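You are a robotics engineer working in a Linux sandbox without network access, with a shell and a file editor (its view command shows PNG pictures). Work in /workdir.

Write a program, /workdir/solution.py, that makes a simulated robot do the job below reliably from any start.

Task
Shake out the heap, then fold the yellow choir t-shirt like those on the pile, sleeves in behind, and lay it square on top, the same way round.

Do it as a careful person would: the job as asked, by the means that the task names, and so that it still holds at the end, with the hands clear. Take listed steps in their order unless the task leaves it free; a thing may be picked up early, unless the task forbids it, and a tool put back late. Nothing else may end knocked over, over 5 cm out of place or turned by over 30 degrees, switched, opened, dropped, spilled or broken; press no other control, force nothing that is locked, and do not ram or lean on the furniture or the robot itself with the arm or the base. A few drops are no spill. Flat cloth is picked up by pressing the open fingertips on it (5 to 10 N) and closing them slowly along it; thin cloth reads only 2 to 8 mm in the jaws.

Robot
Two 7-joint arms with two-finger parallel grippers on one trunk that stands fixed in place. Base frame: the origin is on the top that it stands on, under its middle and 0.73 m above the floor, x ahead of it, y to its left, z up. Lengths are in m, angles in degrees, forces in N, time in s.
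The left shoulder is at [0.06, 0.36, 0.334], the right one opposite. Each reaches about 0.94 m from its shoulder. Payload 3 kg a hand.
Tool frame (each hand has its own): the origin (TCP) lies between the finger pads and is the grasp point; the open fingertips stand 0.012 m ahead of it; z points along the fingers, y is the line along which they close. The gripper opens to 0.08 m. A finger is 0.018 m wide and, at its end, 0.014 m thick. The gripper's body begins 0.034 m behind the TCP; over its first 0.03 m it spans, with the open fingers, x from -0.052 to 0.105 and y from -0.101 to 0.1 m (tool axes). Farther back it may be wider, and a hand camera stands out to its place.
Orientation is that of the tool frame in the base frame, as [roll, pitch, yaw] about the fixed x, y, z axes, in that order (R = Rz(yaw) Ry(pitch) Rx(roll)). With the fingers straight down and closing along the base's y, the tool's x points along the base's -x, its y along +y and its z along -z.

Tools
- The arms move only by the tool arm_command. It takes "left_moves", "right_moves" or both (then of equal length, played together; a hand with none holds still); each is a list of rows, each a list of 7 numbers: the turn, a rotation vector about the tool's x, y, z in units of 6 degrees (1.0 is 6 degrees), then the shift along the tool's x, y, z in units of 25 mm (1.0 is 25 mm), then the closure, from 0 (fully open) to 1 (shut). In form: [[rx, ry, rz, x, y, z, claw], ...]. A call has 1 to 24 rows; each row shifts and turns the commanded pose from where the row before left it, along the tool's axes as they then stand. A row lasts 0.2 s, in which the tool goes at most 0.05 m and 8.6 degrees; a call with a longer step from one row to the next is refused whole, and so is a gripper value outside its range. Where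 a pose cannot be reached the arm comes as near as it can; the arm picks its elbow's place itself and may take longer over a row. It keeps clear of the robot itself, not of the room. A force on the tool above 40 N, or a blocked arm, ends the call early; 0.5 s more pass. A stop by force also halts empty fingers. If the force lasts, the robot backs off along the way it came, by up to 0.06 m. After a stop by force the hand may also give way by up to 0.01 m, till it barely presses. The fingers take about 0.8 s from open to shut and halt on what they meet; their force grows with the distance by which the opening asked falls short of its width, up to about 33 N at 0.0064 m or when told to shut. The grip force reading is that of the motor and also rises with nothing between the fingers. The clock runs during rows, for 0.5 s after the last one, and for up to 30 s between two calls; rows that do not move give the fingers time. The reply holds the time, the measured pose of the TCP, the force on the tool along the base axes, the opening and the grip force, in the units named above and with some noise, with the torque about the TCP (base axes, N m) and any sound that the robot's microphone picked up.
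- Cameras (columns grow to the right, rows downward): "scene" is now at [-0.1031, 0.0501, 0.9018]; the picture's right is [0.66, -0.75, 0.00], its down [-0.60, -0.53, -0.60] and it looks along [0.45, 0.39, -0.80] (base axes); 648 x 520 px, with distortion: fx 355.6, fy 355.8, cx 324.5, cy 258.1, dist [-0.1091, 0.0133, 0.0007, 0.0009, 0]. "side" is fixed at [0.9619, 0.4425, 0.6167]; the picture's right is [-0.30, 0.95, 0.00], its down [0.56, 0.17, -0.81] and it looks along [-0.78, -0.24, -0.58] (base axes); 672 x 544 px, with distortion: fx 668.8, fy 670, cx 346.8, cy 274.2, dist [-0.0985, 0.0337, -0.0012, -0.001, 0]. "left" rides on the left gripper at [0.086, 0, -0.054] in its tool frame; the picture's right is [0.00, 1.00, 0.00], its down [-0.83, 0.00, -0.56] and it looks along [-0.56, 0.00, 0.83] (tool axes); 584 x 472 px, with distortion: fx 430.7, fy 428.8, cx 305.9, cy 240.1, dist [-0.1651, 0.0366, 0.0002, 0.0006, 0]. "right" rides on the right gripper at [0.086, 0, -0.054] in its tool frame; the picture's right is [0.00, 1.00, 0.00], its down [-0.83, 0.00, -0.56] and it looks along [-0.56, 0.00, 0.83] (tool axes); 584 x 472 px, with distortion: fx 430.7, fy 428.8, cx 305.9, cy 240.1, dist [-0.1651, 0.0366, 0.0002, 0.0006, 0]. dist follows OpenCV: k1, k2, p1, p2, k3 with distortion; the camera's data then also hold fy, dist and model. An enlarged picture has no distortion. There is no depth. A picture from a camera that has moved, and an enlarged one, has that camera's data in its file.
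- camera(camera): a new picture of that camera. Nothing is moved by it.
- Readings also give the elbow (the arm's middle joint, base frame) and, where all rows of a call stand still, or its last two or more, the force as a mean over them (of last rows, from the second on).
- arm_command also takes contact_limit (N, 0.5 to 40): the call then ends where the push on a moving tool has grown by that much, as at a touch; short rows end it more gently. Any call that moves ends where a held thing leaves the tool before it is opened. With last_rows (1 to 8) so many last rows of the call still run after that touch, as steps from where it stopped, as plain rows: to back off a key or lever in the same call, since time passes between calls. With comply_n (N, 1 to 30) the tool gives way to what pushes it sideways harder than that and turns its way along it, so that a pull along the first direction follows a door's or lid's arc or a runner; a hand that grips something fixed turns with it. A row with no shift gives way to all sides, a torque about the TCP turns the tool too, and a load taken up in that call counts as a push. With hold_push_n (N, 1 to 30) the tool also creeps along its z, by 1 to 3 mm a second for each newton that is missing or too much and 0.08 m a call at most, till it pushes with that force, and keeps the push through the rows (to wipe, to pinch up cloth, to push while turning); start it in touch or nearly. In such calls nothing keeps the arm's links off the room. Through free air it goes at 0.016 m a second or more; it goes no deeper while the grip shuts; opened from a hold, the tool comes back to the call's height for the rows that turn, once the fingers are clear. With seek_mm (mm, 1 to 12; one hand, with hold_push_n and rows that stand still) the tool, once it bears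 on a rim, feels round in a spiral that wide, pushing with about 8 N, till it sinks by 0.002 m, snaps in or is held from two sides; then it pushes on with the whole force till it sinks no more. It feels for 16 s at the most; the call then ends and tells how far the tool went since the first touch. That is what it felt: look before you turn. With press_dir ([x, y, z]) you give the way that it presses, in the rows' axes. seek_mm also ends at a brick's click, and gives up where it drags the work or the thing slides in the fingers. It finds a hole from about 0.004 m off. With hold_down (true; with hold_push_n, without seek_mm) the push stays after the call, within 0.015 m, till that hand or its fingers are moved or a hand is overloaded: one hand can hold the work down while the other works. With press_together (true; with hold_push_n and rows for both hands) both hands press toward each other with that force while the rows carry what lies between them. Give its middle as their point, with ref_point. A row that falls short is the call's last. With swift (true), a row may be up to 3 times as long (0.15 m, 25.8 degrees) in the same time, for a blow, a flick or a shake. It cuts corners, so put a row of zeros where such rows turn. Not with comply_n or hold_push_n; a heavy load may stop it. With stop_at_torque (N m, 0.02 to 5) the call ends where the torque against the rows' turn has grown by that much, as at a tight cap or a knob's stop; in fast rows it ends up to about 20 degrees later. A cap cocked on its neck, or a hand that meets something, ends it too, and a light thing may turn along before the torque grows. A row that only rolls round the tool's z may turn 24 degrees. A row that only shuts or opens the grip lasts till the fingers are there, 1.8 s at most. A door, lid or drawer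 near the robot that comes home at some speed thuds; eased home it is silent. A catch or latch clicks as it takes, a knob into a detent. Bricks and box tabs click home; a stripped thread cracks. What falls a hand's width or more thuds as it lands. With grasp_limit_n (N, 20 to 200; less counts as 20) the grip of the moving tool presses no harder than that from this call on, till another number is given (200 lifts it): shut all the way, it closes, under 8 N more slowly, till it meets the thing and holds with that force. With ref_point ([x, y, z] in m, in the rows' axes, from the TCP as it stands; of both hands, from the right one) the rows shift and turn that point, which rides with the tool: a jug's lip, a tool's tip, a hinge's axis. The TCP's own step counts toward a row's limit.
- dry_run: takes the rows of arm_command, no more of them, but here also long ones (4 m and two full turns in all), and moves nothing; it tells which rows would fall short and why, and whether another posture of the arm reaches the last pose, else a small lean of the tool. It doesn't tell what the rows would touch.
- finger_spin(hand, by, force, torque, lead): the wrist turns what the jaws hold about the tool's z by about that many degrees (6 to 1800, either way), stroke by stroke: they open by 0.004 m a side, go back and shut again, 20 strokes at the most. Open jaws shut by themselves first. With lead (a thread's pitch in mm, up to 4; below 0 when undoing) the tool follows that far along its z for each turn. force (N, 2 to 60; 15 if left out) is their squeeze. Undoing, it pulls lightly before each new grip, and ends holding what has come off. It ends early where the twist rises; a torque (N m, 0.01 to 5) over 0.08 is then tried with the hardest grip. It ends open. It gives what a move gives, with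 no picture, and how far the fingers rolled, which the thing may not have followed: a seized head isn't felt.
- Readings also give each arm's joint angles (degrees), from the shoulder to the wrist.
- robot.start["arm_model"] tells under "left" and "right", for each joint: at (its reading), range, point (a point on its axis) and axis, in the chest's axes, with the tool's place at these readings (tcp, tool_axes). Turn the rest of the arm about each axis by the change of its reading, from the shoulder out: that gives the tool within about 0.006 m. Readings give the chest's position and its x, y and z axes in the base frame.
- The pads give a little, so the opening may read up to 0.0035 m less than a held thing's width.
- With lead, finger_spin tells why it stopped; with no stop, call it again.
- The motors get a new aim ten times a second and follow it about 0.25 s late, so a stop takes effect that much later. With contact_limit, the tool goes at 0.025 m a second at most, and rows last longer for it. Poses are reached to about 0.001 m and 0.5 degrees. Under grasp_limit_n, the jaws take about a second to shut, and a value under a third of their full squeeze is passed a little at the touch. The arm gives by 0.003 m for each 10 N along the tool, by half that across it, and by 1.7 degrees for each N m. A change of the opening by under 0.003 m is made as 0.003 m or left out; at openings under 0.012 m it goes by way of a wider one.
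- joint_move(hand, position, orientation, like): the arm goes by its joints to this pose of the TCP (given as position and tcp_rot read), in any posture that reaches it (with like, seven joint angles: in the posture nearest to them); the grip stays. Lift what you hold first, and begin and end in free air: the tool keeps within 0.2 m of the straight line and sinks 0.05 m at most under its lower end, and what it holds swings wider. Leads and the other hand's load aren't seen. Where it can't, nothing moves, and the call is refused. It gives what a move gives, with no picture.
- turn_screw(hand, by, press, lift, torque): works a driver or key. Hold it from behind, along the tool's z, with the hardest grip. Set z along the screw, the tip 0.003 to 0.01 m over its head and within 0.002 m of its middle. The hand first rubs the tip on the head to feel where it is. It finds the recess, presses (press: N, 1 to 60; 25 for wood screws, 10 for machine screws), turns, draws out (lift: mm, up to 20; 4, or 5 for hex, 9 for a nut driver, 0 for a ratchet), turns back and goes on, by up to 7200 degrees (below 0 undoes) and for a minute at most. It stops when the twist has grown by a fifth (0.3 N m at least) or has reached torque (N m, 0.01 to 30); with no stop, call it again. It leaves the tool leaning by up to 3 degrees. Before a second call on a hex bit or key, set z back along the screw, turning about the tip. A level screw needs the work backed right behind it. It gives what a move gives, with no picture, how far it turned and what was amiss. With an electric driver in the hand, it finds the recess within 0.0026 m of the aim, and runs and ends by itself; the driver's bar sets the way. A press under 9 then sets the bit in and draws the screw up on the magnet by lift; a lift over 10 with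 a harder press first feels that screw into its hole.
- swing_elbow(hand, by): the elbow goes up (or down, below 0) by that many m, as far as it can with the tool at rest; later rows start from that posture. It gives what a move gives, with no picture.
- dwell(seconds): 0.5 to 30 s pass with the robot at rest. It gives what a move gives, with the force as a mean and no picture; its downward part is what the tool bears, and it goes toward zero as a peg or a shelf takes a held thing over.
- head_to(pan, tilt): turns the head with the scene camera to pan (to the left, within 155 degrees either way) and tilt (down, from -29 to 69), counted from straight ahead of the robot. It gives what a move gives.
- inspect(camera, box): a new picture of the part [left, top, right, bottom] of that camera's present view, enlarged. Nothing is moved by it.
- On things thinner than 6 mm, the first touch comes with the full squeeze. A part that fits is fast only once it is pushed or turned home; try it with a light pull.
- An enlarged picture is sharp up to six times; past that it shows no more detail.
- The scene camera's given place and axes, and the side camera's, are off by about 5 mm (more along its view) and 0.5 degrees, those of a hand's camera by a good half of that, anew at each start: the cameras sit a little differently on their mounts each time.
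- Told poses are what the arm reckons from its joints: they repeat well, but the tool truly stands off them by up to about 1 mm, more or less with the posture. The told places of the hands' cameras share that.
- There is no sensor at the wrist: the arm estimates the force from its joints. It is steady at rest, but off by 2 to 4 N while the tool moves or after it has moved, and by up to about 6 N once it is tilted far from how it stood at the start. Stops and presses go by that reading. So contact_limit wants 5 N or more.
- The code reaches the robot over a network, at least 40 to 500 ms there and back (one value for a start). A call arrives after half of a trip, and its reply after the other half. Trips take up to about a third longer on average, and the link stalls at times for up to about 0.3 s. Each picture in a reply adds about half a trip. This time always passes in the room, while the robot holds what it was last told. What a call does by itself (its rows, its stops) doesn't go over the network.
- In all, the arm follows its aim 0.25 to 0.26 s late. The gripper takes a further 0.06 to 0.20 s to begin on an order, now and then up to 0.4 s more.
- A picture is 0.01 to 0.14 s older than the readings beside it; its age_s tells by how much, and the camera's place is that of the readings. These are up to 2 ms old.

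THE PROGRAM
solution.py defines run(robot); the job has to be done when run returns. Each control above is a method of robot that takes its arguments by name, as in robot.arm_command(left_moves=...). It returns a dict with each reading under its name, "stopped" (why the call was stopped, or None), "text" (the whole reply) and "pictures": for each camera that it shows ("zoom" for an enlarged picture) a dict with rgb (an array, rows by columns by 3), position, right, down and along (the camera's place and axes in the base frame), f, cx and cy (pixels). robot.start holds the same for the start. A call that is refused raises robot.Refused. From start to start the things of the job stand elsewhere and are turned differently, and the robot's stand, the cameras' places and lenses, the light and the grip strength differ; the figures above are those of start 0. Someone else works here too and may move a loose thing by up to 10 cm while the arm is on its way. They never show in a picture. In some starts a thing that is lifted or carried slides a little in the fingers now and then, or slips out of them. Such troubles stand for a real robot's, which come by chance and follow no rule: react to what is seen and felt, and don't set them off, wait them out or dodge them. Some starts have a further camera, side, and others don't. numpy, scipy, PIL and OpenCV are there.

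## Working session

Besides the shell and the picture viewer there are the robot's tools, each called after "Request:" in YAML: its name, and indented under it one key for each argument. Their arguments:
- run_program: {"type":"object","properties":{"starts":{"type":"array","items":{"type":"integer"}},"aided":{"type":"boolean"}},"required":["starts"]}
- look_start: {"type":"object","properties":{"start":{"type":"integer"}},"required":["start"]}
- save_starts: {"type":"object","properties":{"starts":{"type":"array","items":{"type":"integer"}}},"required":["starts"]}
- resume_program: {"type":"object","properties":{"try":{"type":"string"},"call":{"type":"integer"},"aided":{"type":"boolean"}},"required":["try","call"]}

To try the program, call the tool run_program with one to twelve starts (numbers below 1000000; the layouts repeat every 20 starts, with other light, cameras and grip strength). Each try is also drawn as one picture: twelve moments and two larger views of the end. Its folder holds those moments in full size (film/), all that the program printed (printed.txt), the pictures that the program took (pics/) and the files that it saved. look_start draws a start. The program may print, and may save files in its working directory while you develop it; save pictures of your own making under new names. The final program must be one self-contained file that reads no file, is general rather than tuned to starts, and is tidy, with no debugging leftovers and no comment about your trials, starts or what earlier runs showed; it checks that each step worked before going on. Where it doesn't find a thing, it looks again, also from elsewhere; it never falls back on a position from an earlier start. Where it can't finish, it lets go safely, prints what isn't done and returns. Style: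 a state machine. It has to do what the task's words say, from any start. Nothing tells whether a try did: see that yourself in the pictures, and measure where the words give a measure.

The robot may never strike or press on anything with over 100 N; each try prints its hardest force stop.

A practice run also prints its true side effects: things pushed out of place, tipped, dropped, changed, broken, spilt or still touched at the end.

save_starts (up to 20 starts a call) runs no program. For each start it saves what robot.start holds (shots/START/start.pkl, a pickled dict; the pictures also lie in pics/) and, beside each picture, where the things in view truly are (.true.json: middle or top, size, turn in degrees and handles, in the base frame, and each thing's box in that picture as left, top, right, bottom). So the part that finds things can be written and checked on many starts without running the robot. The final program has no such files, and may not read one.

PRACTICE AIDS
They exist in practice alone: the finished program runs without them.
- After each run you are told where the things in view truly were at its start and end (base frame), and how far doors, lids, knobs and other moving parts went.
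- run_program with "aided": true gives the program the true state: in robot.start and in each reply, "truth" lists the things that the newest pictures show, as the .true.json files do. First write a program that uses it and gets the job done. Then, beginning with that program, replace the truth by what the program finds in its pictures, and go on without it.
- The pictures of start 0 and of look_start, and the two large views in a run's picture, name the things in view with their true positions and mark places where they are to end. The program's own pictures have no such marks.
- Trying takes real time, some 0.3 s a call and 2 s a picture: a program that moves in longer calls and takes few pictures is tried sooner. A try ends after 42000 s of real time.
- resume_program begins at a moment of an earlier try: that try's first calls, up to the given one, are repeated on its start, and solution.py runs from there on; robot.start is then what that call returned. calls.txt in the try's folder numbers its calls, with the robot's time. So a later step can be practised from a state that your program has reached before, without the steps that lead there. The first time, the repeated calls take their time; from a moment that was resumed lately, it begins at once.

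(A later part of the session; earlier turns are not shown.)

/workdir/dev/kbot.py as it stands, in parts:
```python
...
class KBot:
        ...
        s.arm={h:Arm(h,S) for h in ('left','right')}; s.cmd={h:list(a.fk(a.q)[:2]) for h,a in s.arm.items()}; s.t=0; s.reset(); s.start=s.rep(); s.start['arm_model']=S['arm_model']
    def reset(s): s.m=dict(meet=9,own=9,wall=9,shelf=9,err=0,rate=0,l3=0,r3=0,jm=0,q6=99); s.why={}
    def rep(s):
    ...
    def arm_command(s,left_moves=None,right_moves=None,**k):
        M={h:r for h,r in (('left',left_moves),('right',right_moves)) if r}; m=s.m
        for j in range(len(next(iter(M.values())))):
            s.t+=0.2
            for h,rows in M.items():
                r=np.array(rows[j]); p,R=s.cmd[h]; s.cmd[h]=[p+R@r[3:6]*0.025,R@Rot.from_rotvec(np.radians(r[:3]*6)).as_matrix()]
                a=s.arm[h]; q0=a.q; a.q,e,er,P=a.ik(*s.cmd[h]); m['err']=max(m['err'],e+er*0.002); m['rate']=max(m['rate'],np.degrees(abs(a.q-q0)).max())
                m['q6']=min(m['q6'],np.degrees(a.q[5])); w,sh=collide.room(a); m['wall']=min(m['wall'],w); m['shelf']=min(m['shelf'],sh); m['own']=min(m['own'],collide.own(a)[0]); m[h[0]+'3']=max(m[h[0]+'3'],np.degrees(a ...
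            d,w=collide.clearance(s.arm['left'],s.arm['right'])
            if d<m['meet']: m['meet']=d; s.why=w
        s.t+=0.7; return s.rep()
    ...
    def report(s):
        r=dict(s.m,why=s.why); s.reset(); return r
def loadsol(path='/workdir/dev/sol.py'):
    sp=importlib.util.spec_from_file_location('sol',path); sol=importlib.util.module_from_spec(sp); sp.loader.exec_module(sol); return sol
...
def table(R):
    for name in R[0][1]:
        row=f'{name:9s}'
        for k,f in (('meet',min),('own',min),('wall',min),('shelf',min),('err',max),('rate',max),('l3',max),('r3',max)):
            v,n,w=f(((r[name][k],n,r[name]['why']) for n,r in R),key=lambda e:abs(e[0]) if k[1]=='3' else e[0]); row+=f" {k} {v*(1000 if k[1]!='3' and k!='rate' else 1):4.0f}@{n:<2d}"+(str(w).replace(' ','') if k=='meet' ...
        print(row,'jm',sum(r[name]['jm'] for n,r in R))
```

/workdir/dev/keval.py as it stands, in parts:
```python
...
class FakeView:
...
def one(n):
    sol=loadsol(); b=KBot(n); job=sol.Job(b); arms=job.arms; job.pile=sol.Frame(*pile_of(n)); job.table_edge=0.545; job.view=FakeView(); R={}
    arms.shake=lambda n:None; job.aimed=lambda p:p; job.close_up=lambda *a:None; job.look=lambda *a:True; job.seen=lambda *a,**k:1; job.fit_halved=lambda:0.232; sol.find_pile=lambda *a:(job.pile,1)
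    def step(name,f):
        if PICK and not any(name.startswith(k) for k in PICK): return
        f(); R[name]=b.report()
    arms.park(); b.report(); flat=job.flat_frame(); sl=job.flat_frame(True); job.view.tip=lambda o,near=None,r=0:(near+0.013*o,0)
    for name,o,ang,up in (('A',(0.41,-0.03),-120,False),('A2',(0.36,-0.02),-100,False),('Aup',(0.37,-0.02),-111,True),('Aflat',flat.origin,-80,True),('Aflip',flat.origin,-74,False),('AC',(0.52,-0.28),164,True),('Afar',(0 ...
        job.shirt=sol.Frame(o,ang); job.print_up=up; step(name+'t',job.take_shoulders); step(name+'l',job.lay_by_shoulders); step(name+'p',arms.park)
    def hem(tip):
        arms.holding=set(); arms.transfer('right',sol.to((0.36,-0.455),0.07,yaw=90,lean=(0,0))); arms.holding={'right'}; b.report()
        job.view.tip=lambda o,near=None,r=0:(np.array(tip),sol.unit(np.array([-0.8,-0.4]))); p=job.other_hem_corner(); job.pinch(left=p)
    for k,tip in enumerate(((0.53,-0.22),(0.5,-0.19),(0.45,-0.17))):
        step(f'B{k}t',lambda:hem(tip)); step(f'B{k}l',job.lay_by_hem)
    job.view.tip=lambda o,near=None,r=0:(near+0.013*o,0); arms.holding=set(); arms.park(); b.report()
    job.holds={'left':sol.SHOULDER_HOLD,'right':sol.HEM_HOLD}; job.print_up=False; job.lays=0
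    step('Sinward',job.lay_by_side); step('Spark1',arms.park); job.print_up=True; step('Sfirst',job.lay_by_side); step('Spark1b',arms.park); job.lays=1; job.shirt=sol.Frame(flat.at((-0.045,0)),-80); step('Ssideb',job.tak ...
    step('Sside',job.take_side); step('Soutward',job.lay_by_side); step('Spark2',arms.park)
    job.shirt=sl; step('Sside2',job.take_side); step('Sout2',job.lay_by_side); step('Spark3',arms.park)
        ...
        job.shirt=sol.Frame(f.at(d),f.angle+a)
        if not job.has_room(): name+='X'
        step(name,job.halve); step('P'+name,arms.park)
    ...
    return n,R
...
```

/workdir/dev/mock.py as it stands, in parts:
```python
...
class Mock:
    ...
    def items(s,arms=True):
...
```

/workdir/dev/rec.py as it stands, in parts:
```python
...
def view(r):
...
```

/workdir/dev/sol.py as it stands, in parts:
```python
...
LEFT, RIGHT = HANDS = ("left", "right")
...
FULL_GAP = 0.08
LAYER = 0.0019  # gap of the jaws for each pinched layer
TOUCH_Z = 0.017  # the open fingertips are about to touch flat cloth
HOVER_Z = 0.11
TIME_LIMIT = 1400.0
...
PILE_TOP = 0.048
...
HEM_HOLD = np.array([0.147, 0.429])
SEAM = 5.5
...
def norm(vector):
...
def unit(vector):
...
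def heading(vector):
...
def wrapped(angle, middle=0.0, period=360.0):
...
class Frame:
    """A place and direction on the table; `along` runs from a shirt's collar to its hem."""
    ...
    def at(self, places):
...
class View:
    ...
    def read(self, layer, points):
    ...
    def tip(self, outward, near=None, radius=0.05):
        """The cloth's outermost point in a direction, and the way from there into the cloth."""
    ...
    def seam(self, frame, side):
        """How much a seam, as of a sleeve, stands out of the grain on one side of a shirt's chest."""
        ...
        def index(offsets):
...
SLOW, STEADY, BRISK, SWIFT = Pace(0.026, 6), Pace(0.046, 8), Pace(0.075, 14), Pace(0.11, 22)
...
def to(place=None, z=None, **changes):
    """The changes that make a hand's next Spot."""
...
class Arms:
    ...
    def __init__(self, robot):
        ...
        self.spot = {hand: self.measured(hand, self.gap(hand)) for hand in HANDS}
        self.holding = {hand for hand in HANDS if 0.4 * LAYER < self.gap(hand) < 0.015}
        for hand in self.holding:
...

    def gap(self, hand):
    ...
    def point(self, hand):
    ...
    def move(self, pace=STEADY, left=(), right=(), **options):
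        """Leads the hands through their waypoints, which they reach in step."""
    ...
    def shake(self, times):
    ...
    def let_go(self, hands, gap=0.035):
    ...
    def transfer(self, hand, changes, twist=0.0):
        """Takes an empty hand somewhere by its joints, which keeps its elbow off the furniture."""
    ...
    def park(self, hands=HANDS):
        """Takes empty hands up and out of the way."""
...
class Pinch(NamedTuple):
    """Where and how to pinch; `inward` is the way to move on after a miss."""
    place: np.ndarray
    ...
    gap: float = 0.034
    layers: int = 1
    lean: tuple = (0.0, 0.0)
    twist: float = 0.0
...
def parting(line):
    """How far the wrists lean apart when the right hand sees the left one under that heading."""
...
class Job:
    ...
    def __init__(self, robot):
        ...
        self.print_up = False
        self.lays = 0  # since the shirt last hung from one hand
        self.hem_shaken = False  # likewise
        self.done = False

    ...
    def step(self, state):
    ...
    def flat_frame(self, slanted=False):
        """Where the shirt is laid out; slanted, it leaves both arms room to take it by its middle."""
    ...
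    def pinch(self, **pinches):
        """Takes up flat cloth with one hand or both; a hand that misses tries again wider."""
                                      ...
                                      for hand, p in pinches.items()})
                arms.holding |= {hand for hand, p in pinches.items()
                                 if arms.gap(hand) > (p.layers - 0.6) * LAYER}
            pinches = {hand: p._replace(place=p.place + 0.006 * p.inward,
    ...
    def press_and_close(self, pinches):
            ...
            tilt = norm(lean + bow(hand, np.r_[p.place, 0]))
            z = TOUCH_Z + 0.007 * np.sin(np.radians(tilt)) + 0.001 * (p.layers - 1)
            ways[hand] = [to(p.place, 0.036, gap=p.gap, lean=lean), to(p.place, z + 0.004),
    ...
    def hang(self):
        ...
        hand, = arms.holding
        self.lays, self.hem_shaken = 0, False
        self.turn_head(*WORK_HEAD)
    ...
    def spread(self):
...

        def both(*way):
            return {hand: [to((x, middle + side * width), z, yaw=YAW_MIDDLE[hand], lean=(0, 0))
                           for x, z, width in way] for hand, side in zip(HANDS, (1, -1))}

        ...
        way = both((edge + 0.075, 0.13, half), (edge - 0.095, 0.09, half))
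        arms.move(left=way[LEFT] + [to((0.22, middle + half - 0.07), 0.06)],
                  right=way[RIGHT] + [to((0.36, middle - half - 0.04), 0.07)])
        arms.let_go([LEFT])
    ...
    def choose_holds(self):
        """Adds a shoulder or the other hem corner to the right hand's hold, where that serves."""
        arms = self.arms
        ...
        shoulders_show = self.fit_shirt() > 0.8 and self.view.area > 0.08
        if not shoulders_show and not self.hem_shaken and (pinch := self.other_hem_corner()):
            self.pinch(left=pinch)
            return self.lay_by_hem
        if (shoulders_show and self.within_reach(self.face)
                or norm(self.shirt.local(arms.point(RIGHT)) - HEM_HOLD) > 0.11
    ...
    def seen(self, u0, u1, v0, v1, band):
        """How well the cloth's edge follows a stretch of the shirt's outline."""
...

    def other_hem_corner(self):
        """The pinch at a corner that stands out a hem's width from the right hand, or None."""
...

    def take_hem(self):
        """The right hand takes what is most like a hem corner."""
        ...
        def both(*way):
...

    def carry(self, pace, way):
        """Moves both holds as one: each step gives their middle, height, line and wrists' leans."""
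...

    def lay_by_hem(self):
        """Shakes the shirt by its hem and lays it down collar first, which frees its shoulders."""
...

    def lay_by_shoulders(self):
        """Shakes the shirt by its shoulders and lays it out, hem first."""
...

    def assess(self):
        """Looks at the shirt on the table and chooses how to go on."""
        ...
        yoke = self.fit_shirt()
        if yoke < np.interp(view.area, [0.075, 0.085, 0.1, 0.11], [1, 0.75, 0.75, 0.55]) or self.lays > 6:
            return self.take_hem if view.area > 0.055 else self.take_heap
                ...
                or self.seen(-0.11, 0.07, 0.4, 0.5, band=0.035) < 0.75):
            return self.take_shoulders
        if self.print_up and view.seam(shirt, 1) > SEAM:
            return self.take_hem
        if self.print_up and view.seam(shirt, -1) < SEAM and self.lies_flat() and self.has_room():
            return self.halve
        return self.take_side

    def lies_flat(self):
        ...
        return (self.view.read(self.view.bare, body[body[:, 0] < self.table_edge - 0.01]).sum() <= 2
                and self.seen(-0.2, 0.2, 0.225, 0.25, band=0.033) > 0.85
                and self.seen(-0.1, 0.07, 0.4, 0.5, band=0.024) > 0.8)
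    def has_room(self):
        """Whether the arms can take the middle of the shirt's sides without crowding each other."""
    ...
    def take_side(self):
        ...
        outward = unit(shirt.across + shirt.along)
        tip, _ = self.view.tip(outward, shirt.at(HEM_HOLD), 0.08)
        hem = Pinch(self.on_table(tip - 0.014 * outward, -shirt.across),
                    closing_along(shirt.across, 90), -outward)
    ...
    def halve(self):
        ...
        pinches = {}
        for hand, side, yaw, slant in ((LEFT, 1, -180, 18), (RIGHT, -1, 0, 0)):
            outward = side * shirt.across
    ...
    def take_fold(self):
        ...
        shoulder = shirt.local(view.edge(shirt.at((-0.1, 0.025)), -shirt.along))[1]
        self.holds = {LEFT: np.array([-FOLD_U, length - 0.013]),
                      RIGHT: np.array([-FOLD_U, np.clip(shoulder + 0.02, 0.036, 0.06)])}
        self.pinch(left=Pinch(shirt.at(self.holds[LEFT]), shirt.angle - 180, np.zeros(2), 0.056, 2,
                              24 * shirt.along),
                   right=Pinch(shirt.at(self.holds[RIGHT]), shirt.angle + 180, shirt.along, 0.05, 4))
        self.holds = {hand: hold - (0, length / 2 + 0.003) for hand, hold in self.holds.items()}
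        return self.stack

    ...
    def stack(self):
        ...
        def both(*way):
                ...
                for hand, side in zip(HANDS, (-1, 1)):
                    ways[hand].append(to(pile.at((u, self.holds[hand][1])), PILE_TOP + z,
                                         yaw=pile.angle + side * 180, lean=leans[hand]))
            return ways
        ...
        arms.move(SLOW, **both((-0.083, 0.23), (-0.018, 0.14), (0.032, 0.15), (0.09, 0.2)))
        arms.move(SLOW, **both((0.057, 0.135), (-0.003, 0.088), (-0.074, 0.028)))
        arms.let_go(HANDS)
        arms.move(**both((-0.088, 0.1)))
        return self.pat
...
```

View /workdir/dev/va.png

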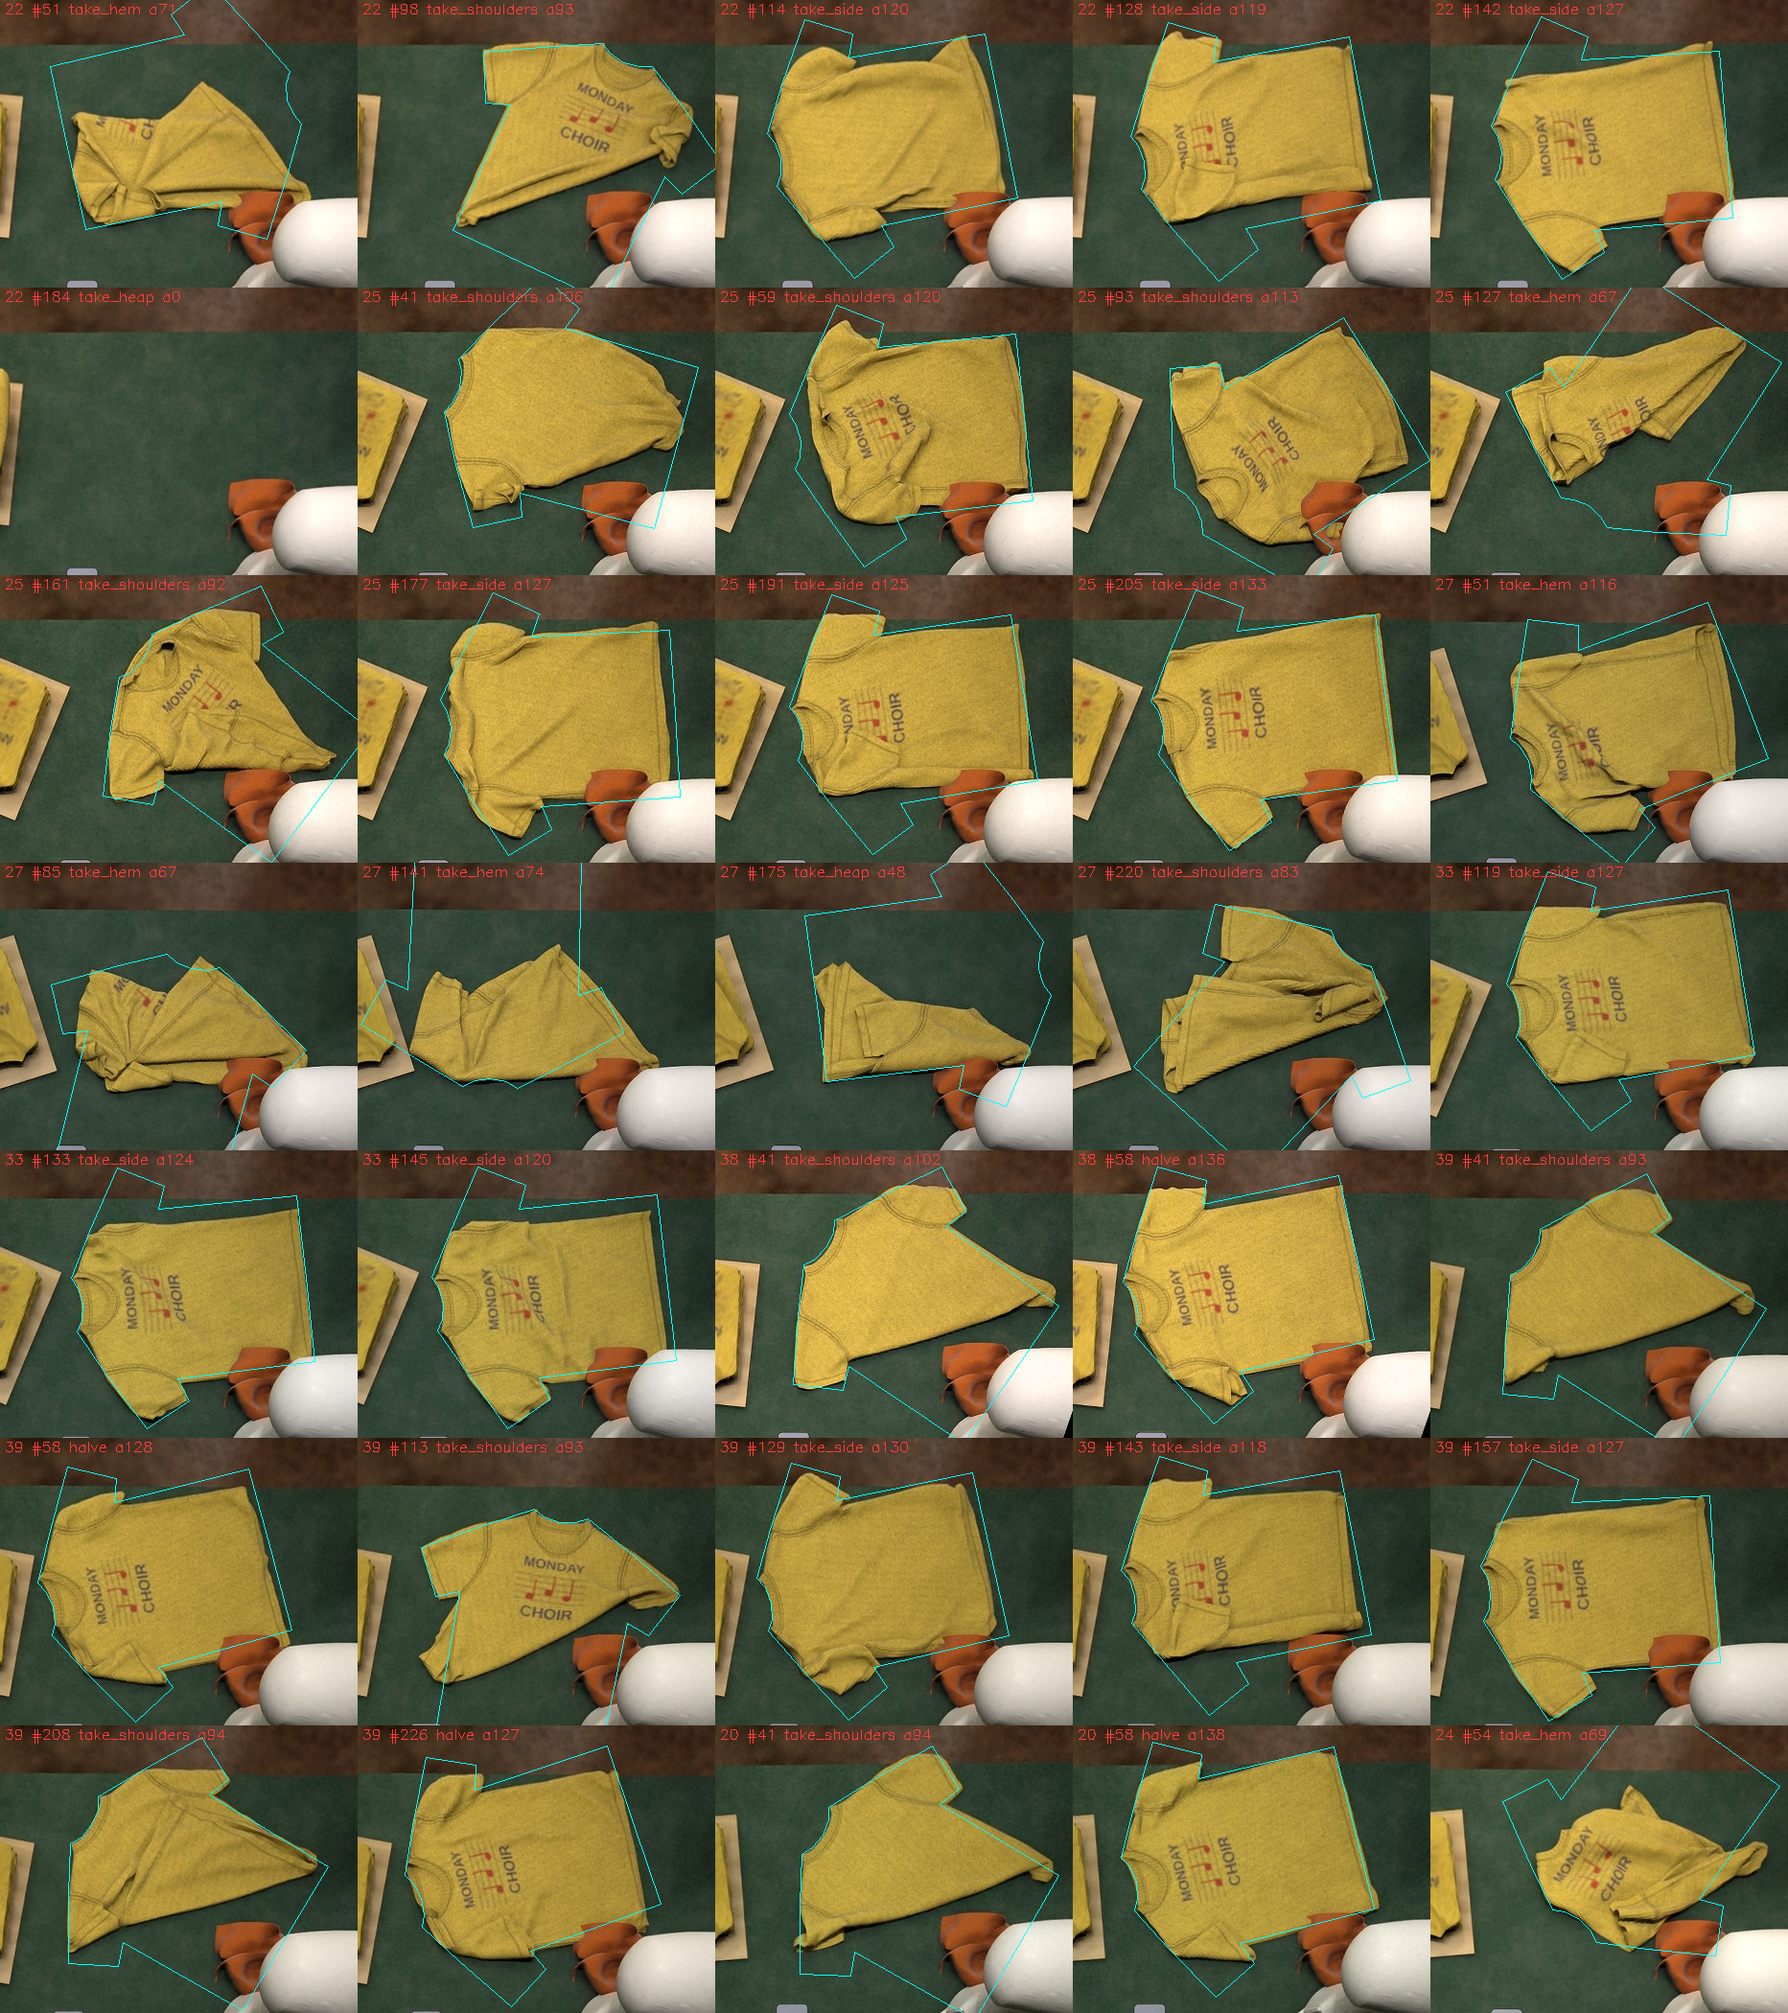

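View /workdir/dev/vb.png

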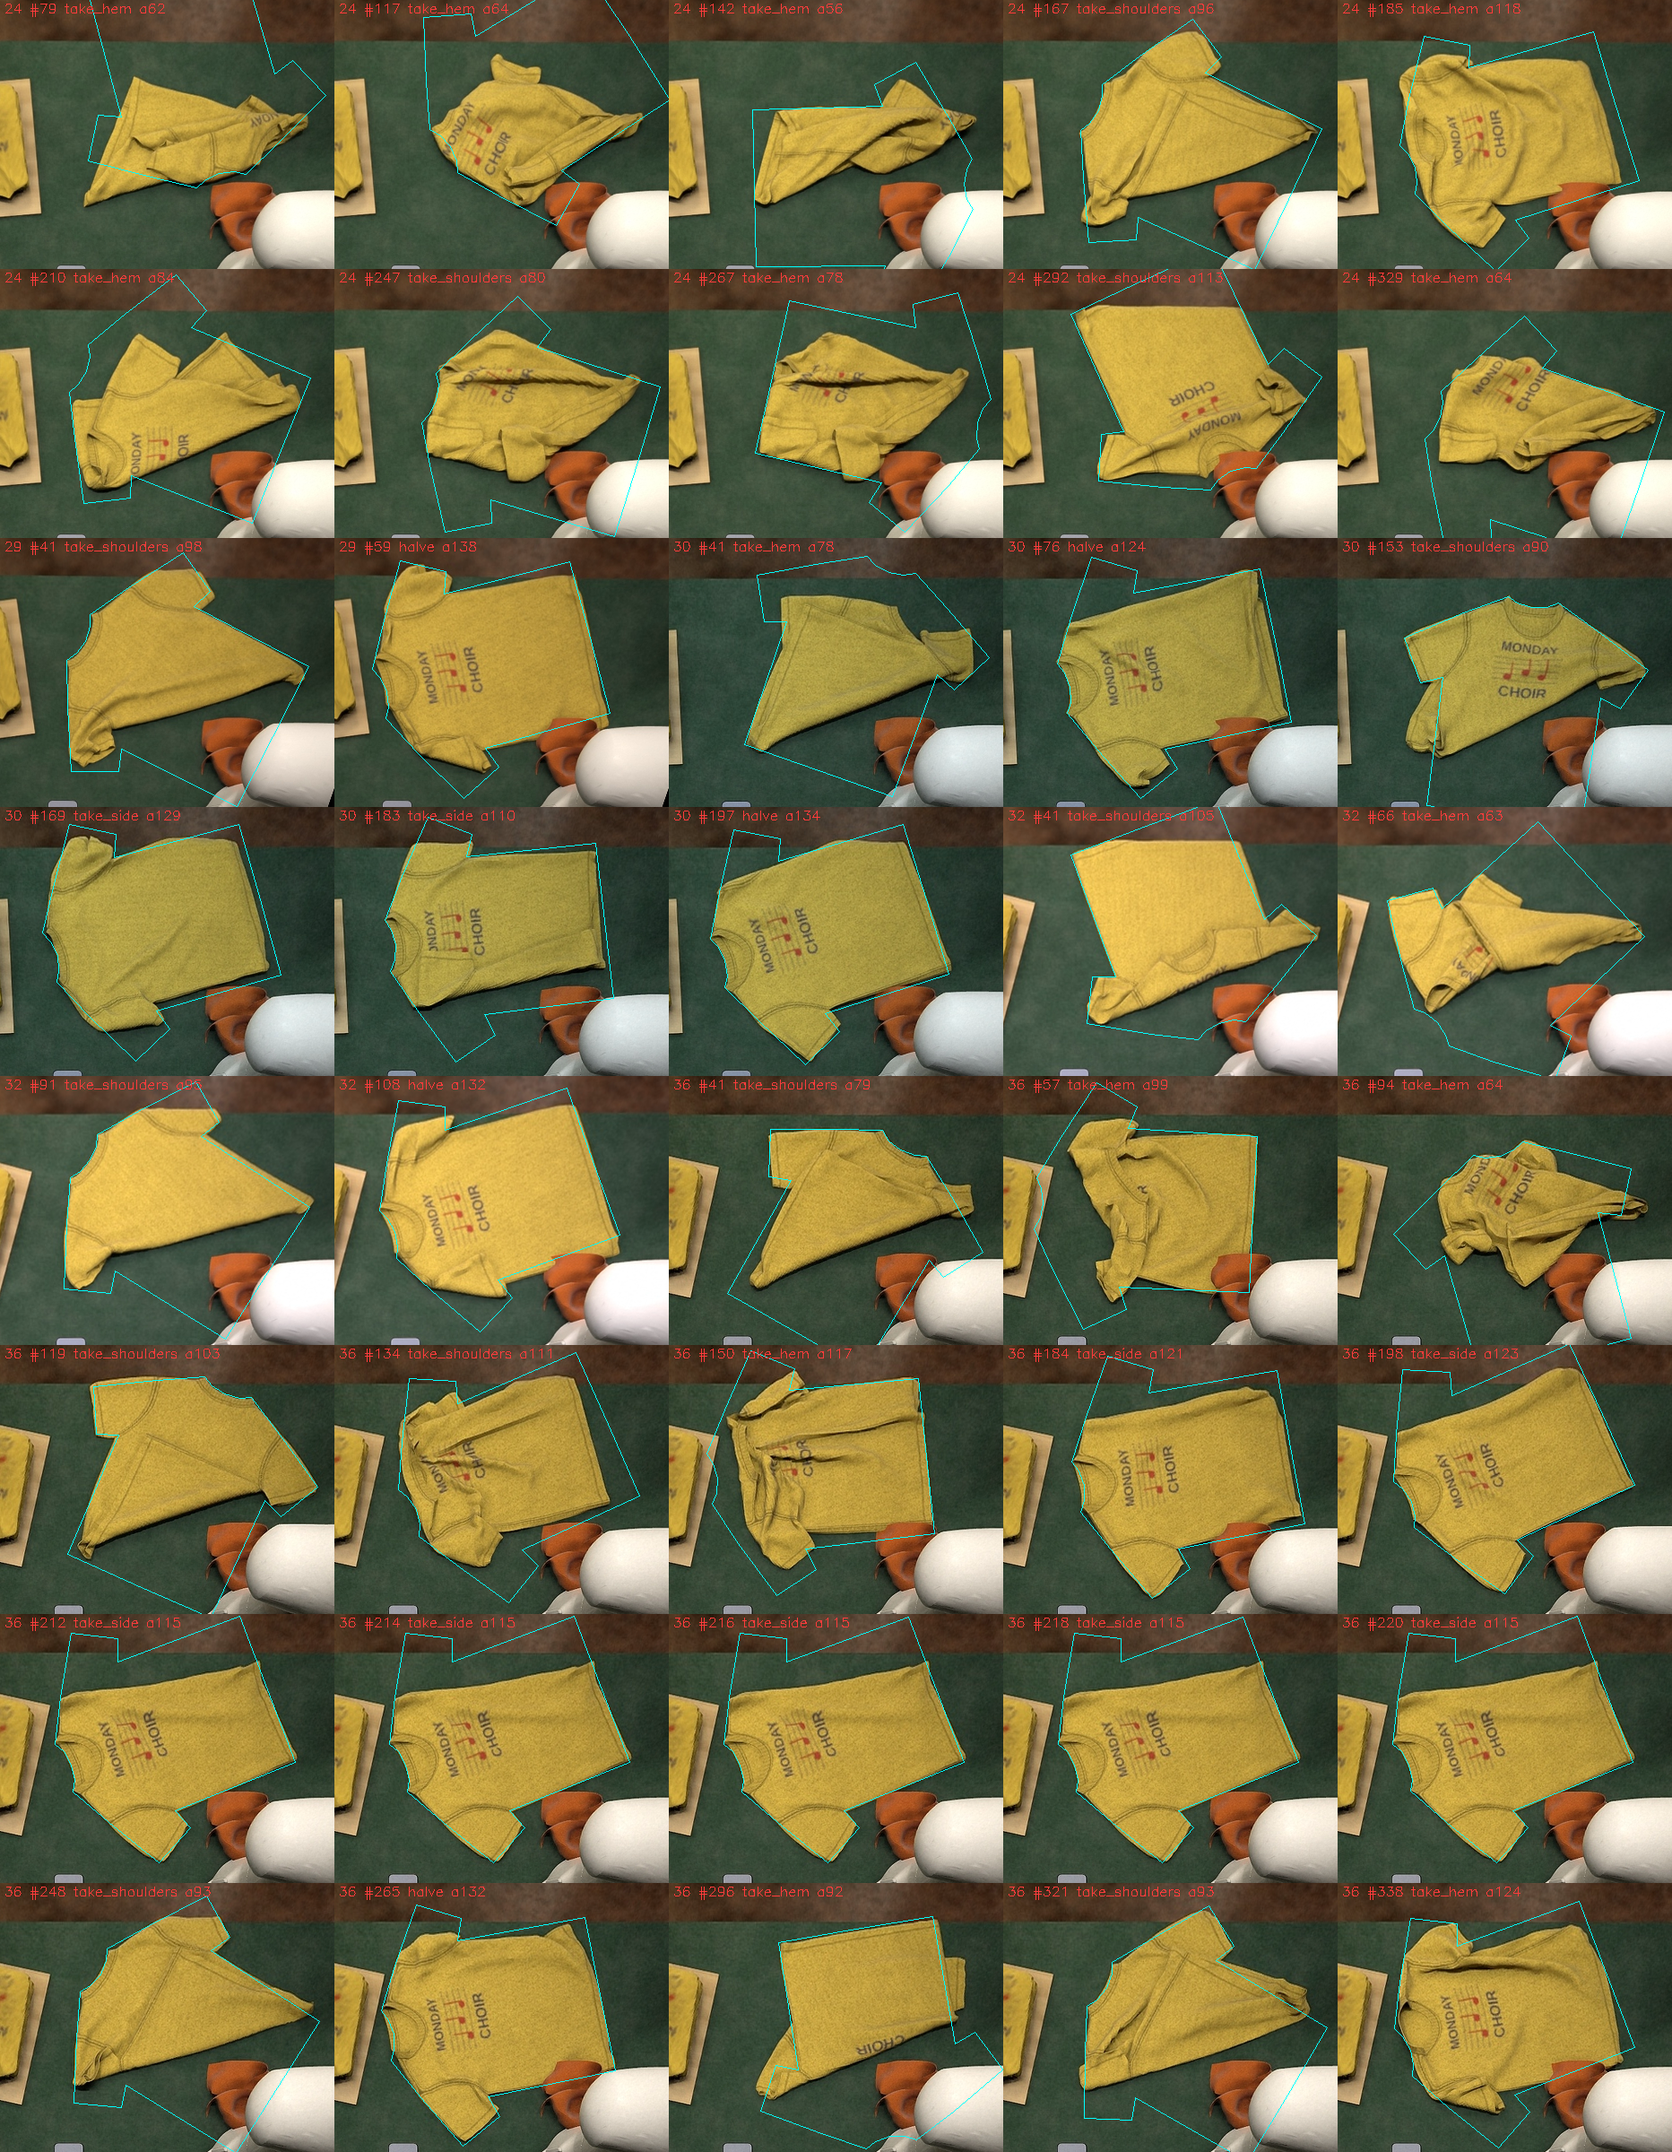

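```bash
cd /workdir; python - <<'E'
s=open('dev/sol.py').read()
def rep(a,b,n=1):
    global s
    assert s.count(a)==n,(a,s.count(a)); s=s.replace(a,b)
def cut(a,b):
    global s
    i=s.index(a); j=s.index(b,i); s=s[:i]+s[j:]
# drop the hem route
cut('    def other_hem_corner(self):','    def take_hem(self):')
cut('    def lay_by_hem(self):','    def lay_by_shoulders(self):')
rep('''        self.hem_shaken = False  # likewise\n''','')
rep('self.lays, self.hem_shaken = 0, False','self.lays = 0')
rep('''        """Adds a shoulder or the other hem corner to the right hand's hold, where that serves."""''',
    '''        """Adds a shoulder to the right hand's hold, where that is the hem corner below it."""''')
rep('''        if not shoulders_show and not self.hem_shaken and (pinch := self.other_hem_corner()):
            self.pinch(left=pinch)
            return self.lay_by_hem
''','')
# spread ends further in
rep('(0.22, middle + half - 0.07)','(0.2, middle + half - 0.07)')
rep('(0.36, middle - half - 0.04)','(0.34, middle - half - 0.04)')
# shoulders are drawn taut
cut('    def carry(self, pace, way):','    def assess(self):')
rep('    def assess(self):','''    def carry(self, pace, span, way):
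        """Moves both holds as one: each step gives their middle, height, line and wrists' leans."""
        ways = {LEFT: [], RIGHT: []}
        for middle, z, line, *leans in way:
            hands = Frame(middle, line)
            for hand, side, lean in zip(HANDS, (1, -1), leans or (parting(line), -parting(line))):
                ways[hand].append(to(hands.at((0, side * span / 2)), z, yaw=line - 90 - 90 * side,
                                     lean=lean * hands.along))
        self.arms.move(pace, **ways)

    def lay_by_shoulders(self):
        """Draws the shirt's shoulders taut, shakes it by them and lays it out, hem first."""
        arms, flat = self.arms, self.flat_frame()
        left, right = (arms.point(hand)[:2] for hand in HANDS)
        start, taken, high = (left + right) / 2, wrapped(heading(left - right), 90), (0.45, -0.15)
        self.carry(BRISK, norm(left - right), [
            (start + (high - start) * k, min(0.1 + 0.9 * k, 0.55), taken + (70 - taken) * k)
            for k in np.linspace(0, 1, 6)])
        left, right = (arms.point(hand) for hand in HANDS)
        arms.move(right=[{"point": left + 0.32 * unit(right - left)}], contact_limit=6)
        arms.shake(2)
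        self.carry(STEADY, norm(arms.point(LEFT) - arms.point(RIGHT)) - 0.006, [
            (flat.at((0.03, 0.36)), 0.45, 45, 0, 12),
            (flat.at((0, 0.465)), 0.425, 26, 0, 17),
            (flat.at((0, 0.44)), 0.365, 26, 3, 14),
            (flat.at((0.015, 0.33)), 0.27, 28, 18, 5),
            (flat.at((0.012, 0.16)), 0.13, 24, 20, 3),
            (flat.at((0, 0.05)), 0.028, 13, 14, 0)])
        arms.let_go(HANDS)
        return self.assess

    def assess(self):''')
# assess
rep('''        if yoke < np.interp(view.area, [0.075, 0.085, 0.1, 0.11], [1, 0.75, 0.75, 0.55]) or self.lays > 6:''',
    '''        if yoke < np.interp(view.area, [0.075, 0.085, 0.1, 0.11], [1, 0.75, 0.75, 0.55]):''')
rep('''            return self.take_shoulders
        if self.print_up and view.seam(shirt, 1) > SEAM:
            return self.take_hem
        if self.print_up and view.seam(shirt, -1) < SEAM and self.lies_flat() and self.has_room():
            return self.halve
        return self.take_side
''','''            return self.take_shoulders if self.lays < 4 else self.take_hem
        near_seam, far_seam = (view.seam(shirt, side) > SEAM for side in (-1, 1))
        far_side_out = self.seen(0, 0.2, 0.225, 0.25, band=0.035) > 0.7
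        if (self.print_up and far_side_out and not (near_seam or far_seam)
                and self.lies_flat() and self.has_room()):
            return self.halve
        far_sleeve_out = view.read(view.cloth, shirt.at((0.175, 0.13)))
        if self.lays < 6 and (far_sleeve_out or far_side_out and not far_seam):
            return self.take_side
        return self.take_hem
''')
rep('self.seen(-0.2, 0.2, 0.225, 0.25, band=0.033) > 0.85','self.seen(-0.2, 0, 0.225, 0.25, band=0.033) > 0.7')
rep('''        tip, _ = self.view.tip(outward, shirt.at(HEM_HOLD), 0.08)
''','''        tip, _ = self.view.tip(outward, shirt.at(HEM_HOLD), 0.14)
        if norm(tip - shirt.at(HEM_HOLD)) > 0.08:
            return self.take_hem
''')
# halve
rep('(RIGHT, -1, 0, 0))','(RIGHT, -1, 0, 7))')
# fold pinches
rep('''    """Where and how to pinch; `inward` is the way to move on after a miss."""''',
    '''    """Where and how to pinch; after a catch no thicker than `least`, it moves on `inward`."""''')
rep('    layers: int = 1\n','    least: float = THINNEST\n')
rep('LAYER = 0.0019  # gap of the jaws for each pinched layer\n','LAYER = 0.0019  # gap of the jaws for each pinched layer\nTHINNEST = 0.4 * LAYER\n')
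rep('''                arms.holding |= {hand for hand, p in pinches.items()
                                 if arms.gap(hand) > (p.layers - 0.6) * LAYER}''',
    '''                arms.holding |= {hand for hand, p in pinches.items() if arms.gap(hand) > p.least}''')
rep('0.001 * (p.layers - 1)','0.6 * (p.least - THINNEST)')
s=s.replace('0.4 * LAYER','THINNEST').replace('THINNEST = THINNEST','THINNEST = 0.4 * LAYER')
rep('''        self.pinch(left=Pinch(shirt.at(self.holds[LEFT]), shirt.angle - 180, np.zeros(2), 0.056, 2,
                              24 * shirt.along),
                   right=Pinch(shirt.at(self.holds[RIGHT]), shirt.angle + 180, shirt.along, 0.05, 4))
''','''        self.pinch(left=Pinch(shirt.at(self.holds[LEFT]), shirt.angle - 180, np.zeros(2), 0.056,
                              1.4 * LAYER, 24 * shirt.along),
                   right=Pinch(shirt.at(self.holds[RIGHT]), shirt.angle + 180, shirt.along, 0.05,
                               3 * LAYER))
''')
rep('length - 0.013]','length - 0.016]')
rep('''                    ways[hand].append(to(pile.at((u, self.holds[hand][1])), PILE_TOP + z,
                                         yaw=pile.angle + side * 180, lean=leans[hand]))''',
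    '''                    place = pile.at((u - pull * (hand == LEFT), self.holds[hand][1]))
                    ways[hand].append(to(place, PILE_TOP + z, yaw=pile.angle + side * 180,
                                         lean=leans[hand]))''')
rep('''        def both(*way):
            ways = {LEFT: [], RIGHT: []}
            for u, z in way:''','''        def both(*way, pull=0.0):
            ways = {LEFT: [], RIGHT: []}
            for u, z in way:''')
rep('''(-0.074, 0.028)))
        arms.let_go(HANDS)
        arms.move(**both((-0.088, 0.1)))''','''(-0.075, 0.028), pull=0.007))
        arms.let_go(HANDS)
        arms.move(**both((-0.089, 0.1), pull=0.007))''')
open('dev/sol.py','w').write(s)
k=open('dev/kbot.py').read()
k=k.replace("jm=0,q6=99)","jm=0,q6=99,q4=0)").replace("m['q6']=min(m['q6'],np.degrees(a.q[5]));","m['q6']=min(m['q6'],np.degrees(a.q[5])); m['q4']=max(m['q4'],np.degrees(a.q[3]));")
k=k.replace("('r3',max)):","('r3',max),('q4',max)):").replace("k[1]!='3' and","k[1] not in '34' and")
open('dev/kbot.py','w').write(k)
k=open('dev/keval.py').read()
i=k.index("    def hem(tip):"); j=k.index("    job.view.tip=lambda o,near=None,r=0:(near+0.013*o,0); arms.holding=set()")
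k=k[:i]+'''    for h,hand in ((0.235,'a'),(0.18,'b')):
        arms.holding=set(); arms.park(); arms.transfer('left',sol.to((0.42,-0.06),0.018,yaw=-60)); arms.transfer('right',sol.to((0.41,-0.06-2*h+0.015),0.12,yaw=90)); b.report(); step('Bspread'+hand,job.spread)
'''+k[j:]
open('dev/keval.py','w').write(k)
E
time python dev/keval.py "range(20)" A,B,S,H,F,P 2>&1 | grep -v "^.. P[H]" | cut -c1-190
```

```text
20 At        meet   99@5 (6,5) own  155@10 wall  133@18 shelf  215@15 err    0@6  rate   14@10 l3  -13@10 r3  -16@8  q4  154@0  jm 40
20 Al        meet   57@16(5,6) own   69@5  wall   26@5  shelf  143@5  err    0@7  rate   30@10 l3   17@6  r3  -25@5  q4  172@5  jm 0
20 Ap        meet  120@5 (5,6) own   37@5  wall  124@7  shelf  168@13 err    0@16 rate  113@5  l3   16@5  r3  125@5  q4  172@13 jm 40
20 A2t       meet   95@13(6,5) own  168@10 wall  133@18 shelf  212@15 err    0@10 rate   11@10 l3   11@8  r3  -17@10 q4  154@0  jm 40
20 A2l       meet   49@16(5,6) own   69@5  wall   26@5  shelf  145@5  err    0@7  rate   25@10 l3  -23@7  r3   26@4  q4  172@5  jm 0
20 A2p       meet  108@5 (5,6) own   36@5  wall  115@7  shelf  173@5  err    0@16 rate  112@5  l3   -9@10 r3  124@5  q4  172@7  jm 40
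20 Aupt      meet   93@5 (6,5) own  145@10 wall  133@18 shelf  211@15 err    0@7  rate   15@10 l3  -10@10 r3  -17@8  q4  154@0  jm 40
20 Aupl      meet   50@16(5,6) own   69@5  wall   26@5  shelf  146@5  err    0@7  rate   33@8  l3  -22@7  r3   26@4  q4  172@5  jm 0
20 Aupp      meet  109@5 (5,6) own   36@5  wall  110@13 shelf  173@5  err    0@16 rate  112@5  l3   -8@10 r3  124@5  q4  172@7  jm 40
20 Aflatt    meet   37@7 (5,6) own   50@5  wall  148@0  shelf  209@12 err    0@18 rate   42@5  l3  -11@11 r3   28@5  q4  173@5  jm 20
20 Aflatl    meet   26@5 (5,6) own   25@5  wall   19@7  shelf   -9@5  err    0@15 rate  107@5  l3   11@5  r3  146@5  q4  172@12 jm 0
20 Aflatp    meet  117@5 (5,6) own   27@5  wall  133@18 shelf  160@7  err    0@13 rate   20@7  l3   10@5  r3  102@5  q4  172@7  jm 40
20 Aflipt    meet   35@12(5,6) own   72@5  wall  148@0  shelf  209@12 err    0@4  rate   34@5  l3  -11@11 r3   22@4  q4  173@5  jm 20
20 Aflipl    meet   32@5 (5,6) own   57@7  wall   16@5  shelf   99@7  err    0@16 rate   60@5  l3   12@5  r3   57@5  q4  172@12 jm 0
20 Aflipp    meet  118@5 (5,6) own   32@5  wall  133@18 shelf  162@7  err    0@13 rate  102@5  l3   11@5  r3  122@5  q4  172@7  jm 40
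20 ACt       meet   80@13(5,5) own  147@0  wall  148@0  shelf  209@12 err    0@0  rate   20@13 l3   -6@10 r3    5@1  q4  162@15 jm 20
20 ACl       meet   58@3 (5,6) own   47@13 wall   41@6  shelf  245@12 err    0@10 rate   63@4  l3   20@5  r3   70@15 q4  171@5  jm 0
20 ACp       meet  123@5 (5,6) own   30@5  wall   73@16 shelf  179@5  err    0@4  rate   94@16 l3   20@5  r3  122@7  q4  170@16 jm 40
20 Afart     meet   67@5 (6,5) own  187@0  wall  133@18 shelf  216@15 err    0@7  rate   10@19 l3   10@6  r3  -17@8  q4  153@0  jm 40
20 Afarl     meet   61@3 (5,6) own   67@5  wall   24@5  shelf  137@5  err    0@18 rate   22@13 l3   25@5  r3  -27@5  q4  172@5  jm 0
20 Afarp     meet  127@5 (5,6) own   39@5  wall  133@18 shelf  167@7  err    0@16 rate  115@5  l3   27@5  r3  126@5  q4  172@7  jm 40
20 Aneart    meet    3@13(5,6) own   91@8  wall  148@0  shelf  209@12 err    0@0  rate   14@18 l3   -9@11 r3   16@18 q4  173@12 jm 20
20 Anearl    meet    2@7 (5,6) own   46@5  wall   13@5  shelf   56@5  err    0@5  rate   17@5  l3   14@5  r3  -43@5  q4  173@12 jm 0
20 Anearp    meet  119@5 (5,6) own   63@5  wall  133@18 shelf  140@5  err    0@16 rate   47@5  l3   14@5  r3  -50@5  q4  172@7  jm 40
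20 Bspreada  meet  184@13(6,1) own   98@0  wall  133@18 shelf  247@15 err    0@12 rate   11@11 l3    5@6  r3   11@0  q4  172@0  jm 20
20 Bspreadb  meet  142@10(6,1) own  102@0  wall  126@19 shelf  240@15 err    0@12 rate   11@0  l3    6@6  r3    5@5  q4  172@0  jm 20
20 Sinward   meet  149@5 (6,1) own   83@1  wall   81@6  shelf  207@5  err    0@13 rate   12@5  l3   11@5  r3  -19@5  q4  171@0  jm 0
20 Spark1    meet  127@5 (8,1) own   83@12 wall   96@0  shelf  209@12 err    0@12 rate   19@5  l3   11@5  r3  -17@5  q4  173@0  jm 40
20 Sfirst    meet   76@5 (8,1) own   64@12 wall    7@5  shelf  197@7  err    0@5  rate   14@5  l3   28@18 r3  -21@5  q4  170@0  jm 0
20 Spark1b   meet  161@5 (6,5) own  193@0  wall  133@18 shelf  209@12 err    0@15 rate   12@0  l3   18@18 r3  -23@5  q4  145@0  jm 40
20 Ssideb    meet  159@5 (6,5) own  193@0  wall  148@0  shelf  209@12 err    0@11 rate   14@16 l3    6@5  r3    0@18 q4  150@7  jm 20
20 Soutb     meet    7@5 (8,1) own  112@1  wall   17@1  shelf  216@14 err    0@13 rate   14@15 l3   26@1  r3  -13@5  q4  165@9  jm 0
20 Spark1c   meet  152@5 (6,5) own  193@0  wall  133@18 shelf  209@12 err    0@11 rate   11@11 l3   12@1  r3   -3@5  q4  136@0  jm 40
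20 Sside     meet  173@5 (6,5) own  193@0  wall  148@0  shelf  209@12 err    0@9  rate   15@7  l3   -7@5  r3    0@18 q4  147@5  jm 20
20 Soutward  meet    8@5 (8,1) own   81@14 wall   15@1  shelf  212@14 err    0@13 rate   15@0  l3   23@8  r3  -20@5  q4  171@5  jm 0
20 Spark2    meet  158@5 (6,5) own  193@0  wall  133@18 shelf  209@12 err    0@5  rate   11@5  l3    8@1  r3  -10@5  q4  140@5  jm 40
20 Sside2    meet  166@5 (6,5) own  193@0  wall  148@0  shelf  209@12 err    0@9  rate   17@5  l3    6@5  r3    0@4  q4  150@11 jm 20
20 Sout2     meet    8@5 (8,1) own   69@14 wall   13@1  shelf  205@14 err    0@13 rate   16@0  l3   27@1  r3  -24@5  q4  172@0  jm 0
20 Spark3    meet  161@5 (6,5) own  193@0  wall  133@18 shelf  209@12 err    0@16 rate   12@9  l3   13@1  r3  -15@5  q4  144@9  jm 40
20 Hsl       meet   15@5 (5,6) own   78@5  wall   65@5  shelf  106@6  err    0@7  rate   33@10 l3  -11@11 r3  -36@6  q4  171@5  jm 20
 3 HslinX    meet    1@5 (5,6) own   60@5  wall   65@5  shelf  107@13 err    0@13 rate   28@13 l3  -11@7  r3  -34@13 q4  171@5  jm 3
17 Hslin     meet    2@16(5,6) own   64@16 wall   82@16 shelf   96@19 err    0@10 rate   28@4  l3  -11@11 r3  -43@19 q4  171@16 jm 17
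20 Hsllow    meet   16@5 (5,6) own   79@5  wall   47@5  shelf  121@6  err    0@1  rate   27@5  l3  -11@11 r3   26@0  q4  172@7  jm 17
19 Hslt      meet    1@7 (5,6) own   58@7  wall   83@19 shelf   84@7  err    0@1  rate   35@16 l3  -11@11 r3  -51@6  q4  170@7  jm 19
 1 HsltX     meet   -0@5 (5,6) own   55@5  wall   78@5  shelf   82@5  err    0@5  rate   34@5  l3  -10@5  r3  -48@5  q4  170@5  jm 1
20 Hslt2     meet   29@5 (5,6) own   82@5  wall   47@5  shelf  124@6  err    0@18 rate   29@10 l3  -11@11 r3   27@0  q4  172@7  jm 18
20 Hflat     meet    3@5 (5,6) own   58@5  wall   82@5  shelf   77@5  err    0@6  rate   39@16 l3  -11@11 r3  -55@6  q4  170@5  jm 20
20 Hflat3    meet   10@5 (5,6) own   74@13 wall   74@5  shelf   93@16 err    0@18 rate   29@6  l3  -11@11 r3  -45@6  q4  171@5  jm 20
20 Hflatin   meet   -2@5 (5,6) own   50@5  wall   83@19 shelf   69@5  err    0@18 rate   45@5  l3  -11@11 r3  -59@16 q4  170@15 jm 20
20 Hflatlow  meet    2@13(5,6) own   59@16 wall   66@5  shelf   88@16 err    0@7  rate   38@5  l3  -10@11 r3  -48@6  q4  171@5  jm 20
20 Fhalve    meet   15@5 (5,6) own   78@5  wall   65@5  shelf  106@6  err    0@7  rate   33@10 l3  -11@11 r3  -36@6  q4  171@5  jm 20
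20 Ffold     meet   11@5 (5,6) own   98@5  wall   91@0  shelf  183@5  err    0@5  rate   27@5  l3   25@6  r3  -41@6  q4  173@5  jm 66
20 Fstack    meet   14@5 (5,6) own   98@5  wall   55@5  shelf  111@7  err    0@18 rate   24@18 l3   27@5  r3   50@5  q4  173@5  jm 0
20 Fpat      meet   39@13(8,9) own  113@10 wall  133@18 shelf  209@12 err    0@10 rate   18@10 l3  -21@6  r3    0@0  q4  169@10 jm 40
20 Fpark3    meet  302@5 (5,1) own  113@10 wall  133@18 shelf  929@3  err    0@0  rate    0@0  l3    0@0  r3    0@0  q4    0@0  jm 40
real	1m30.204s
user	2m43.981s
sys	0m0.252s
```

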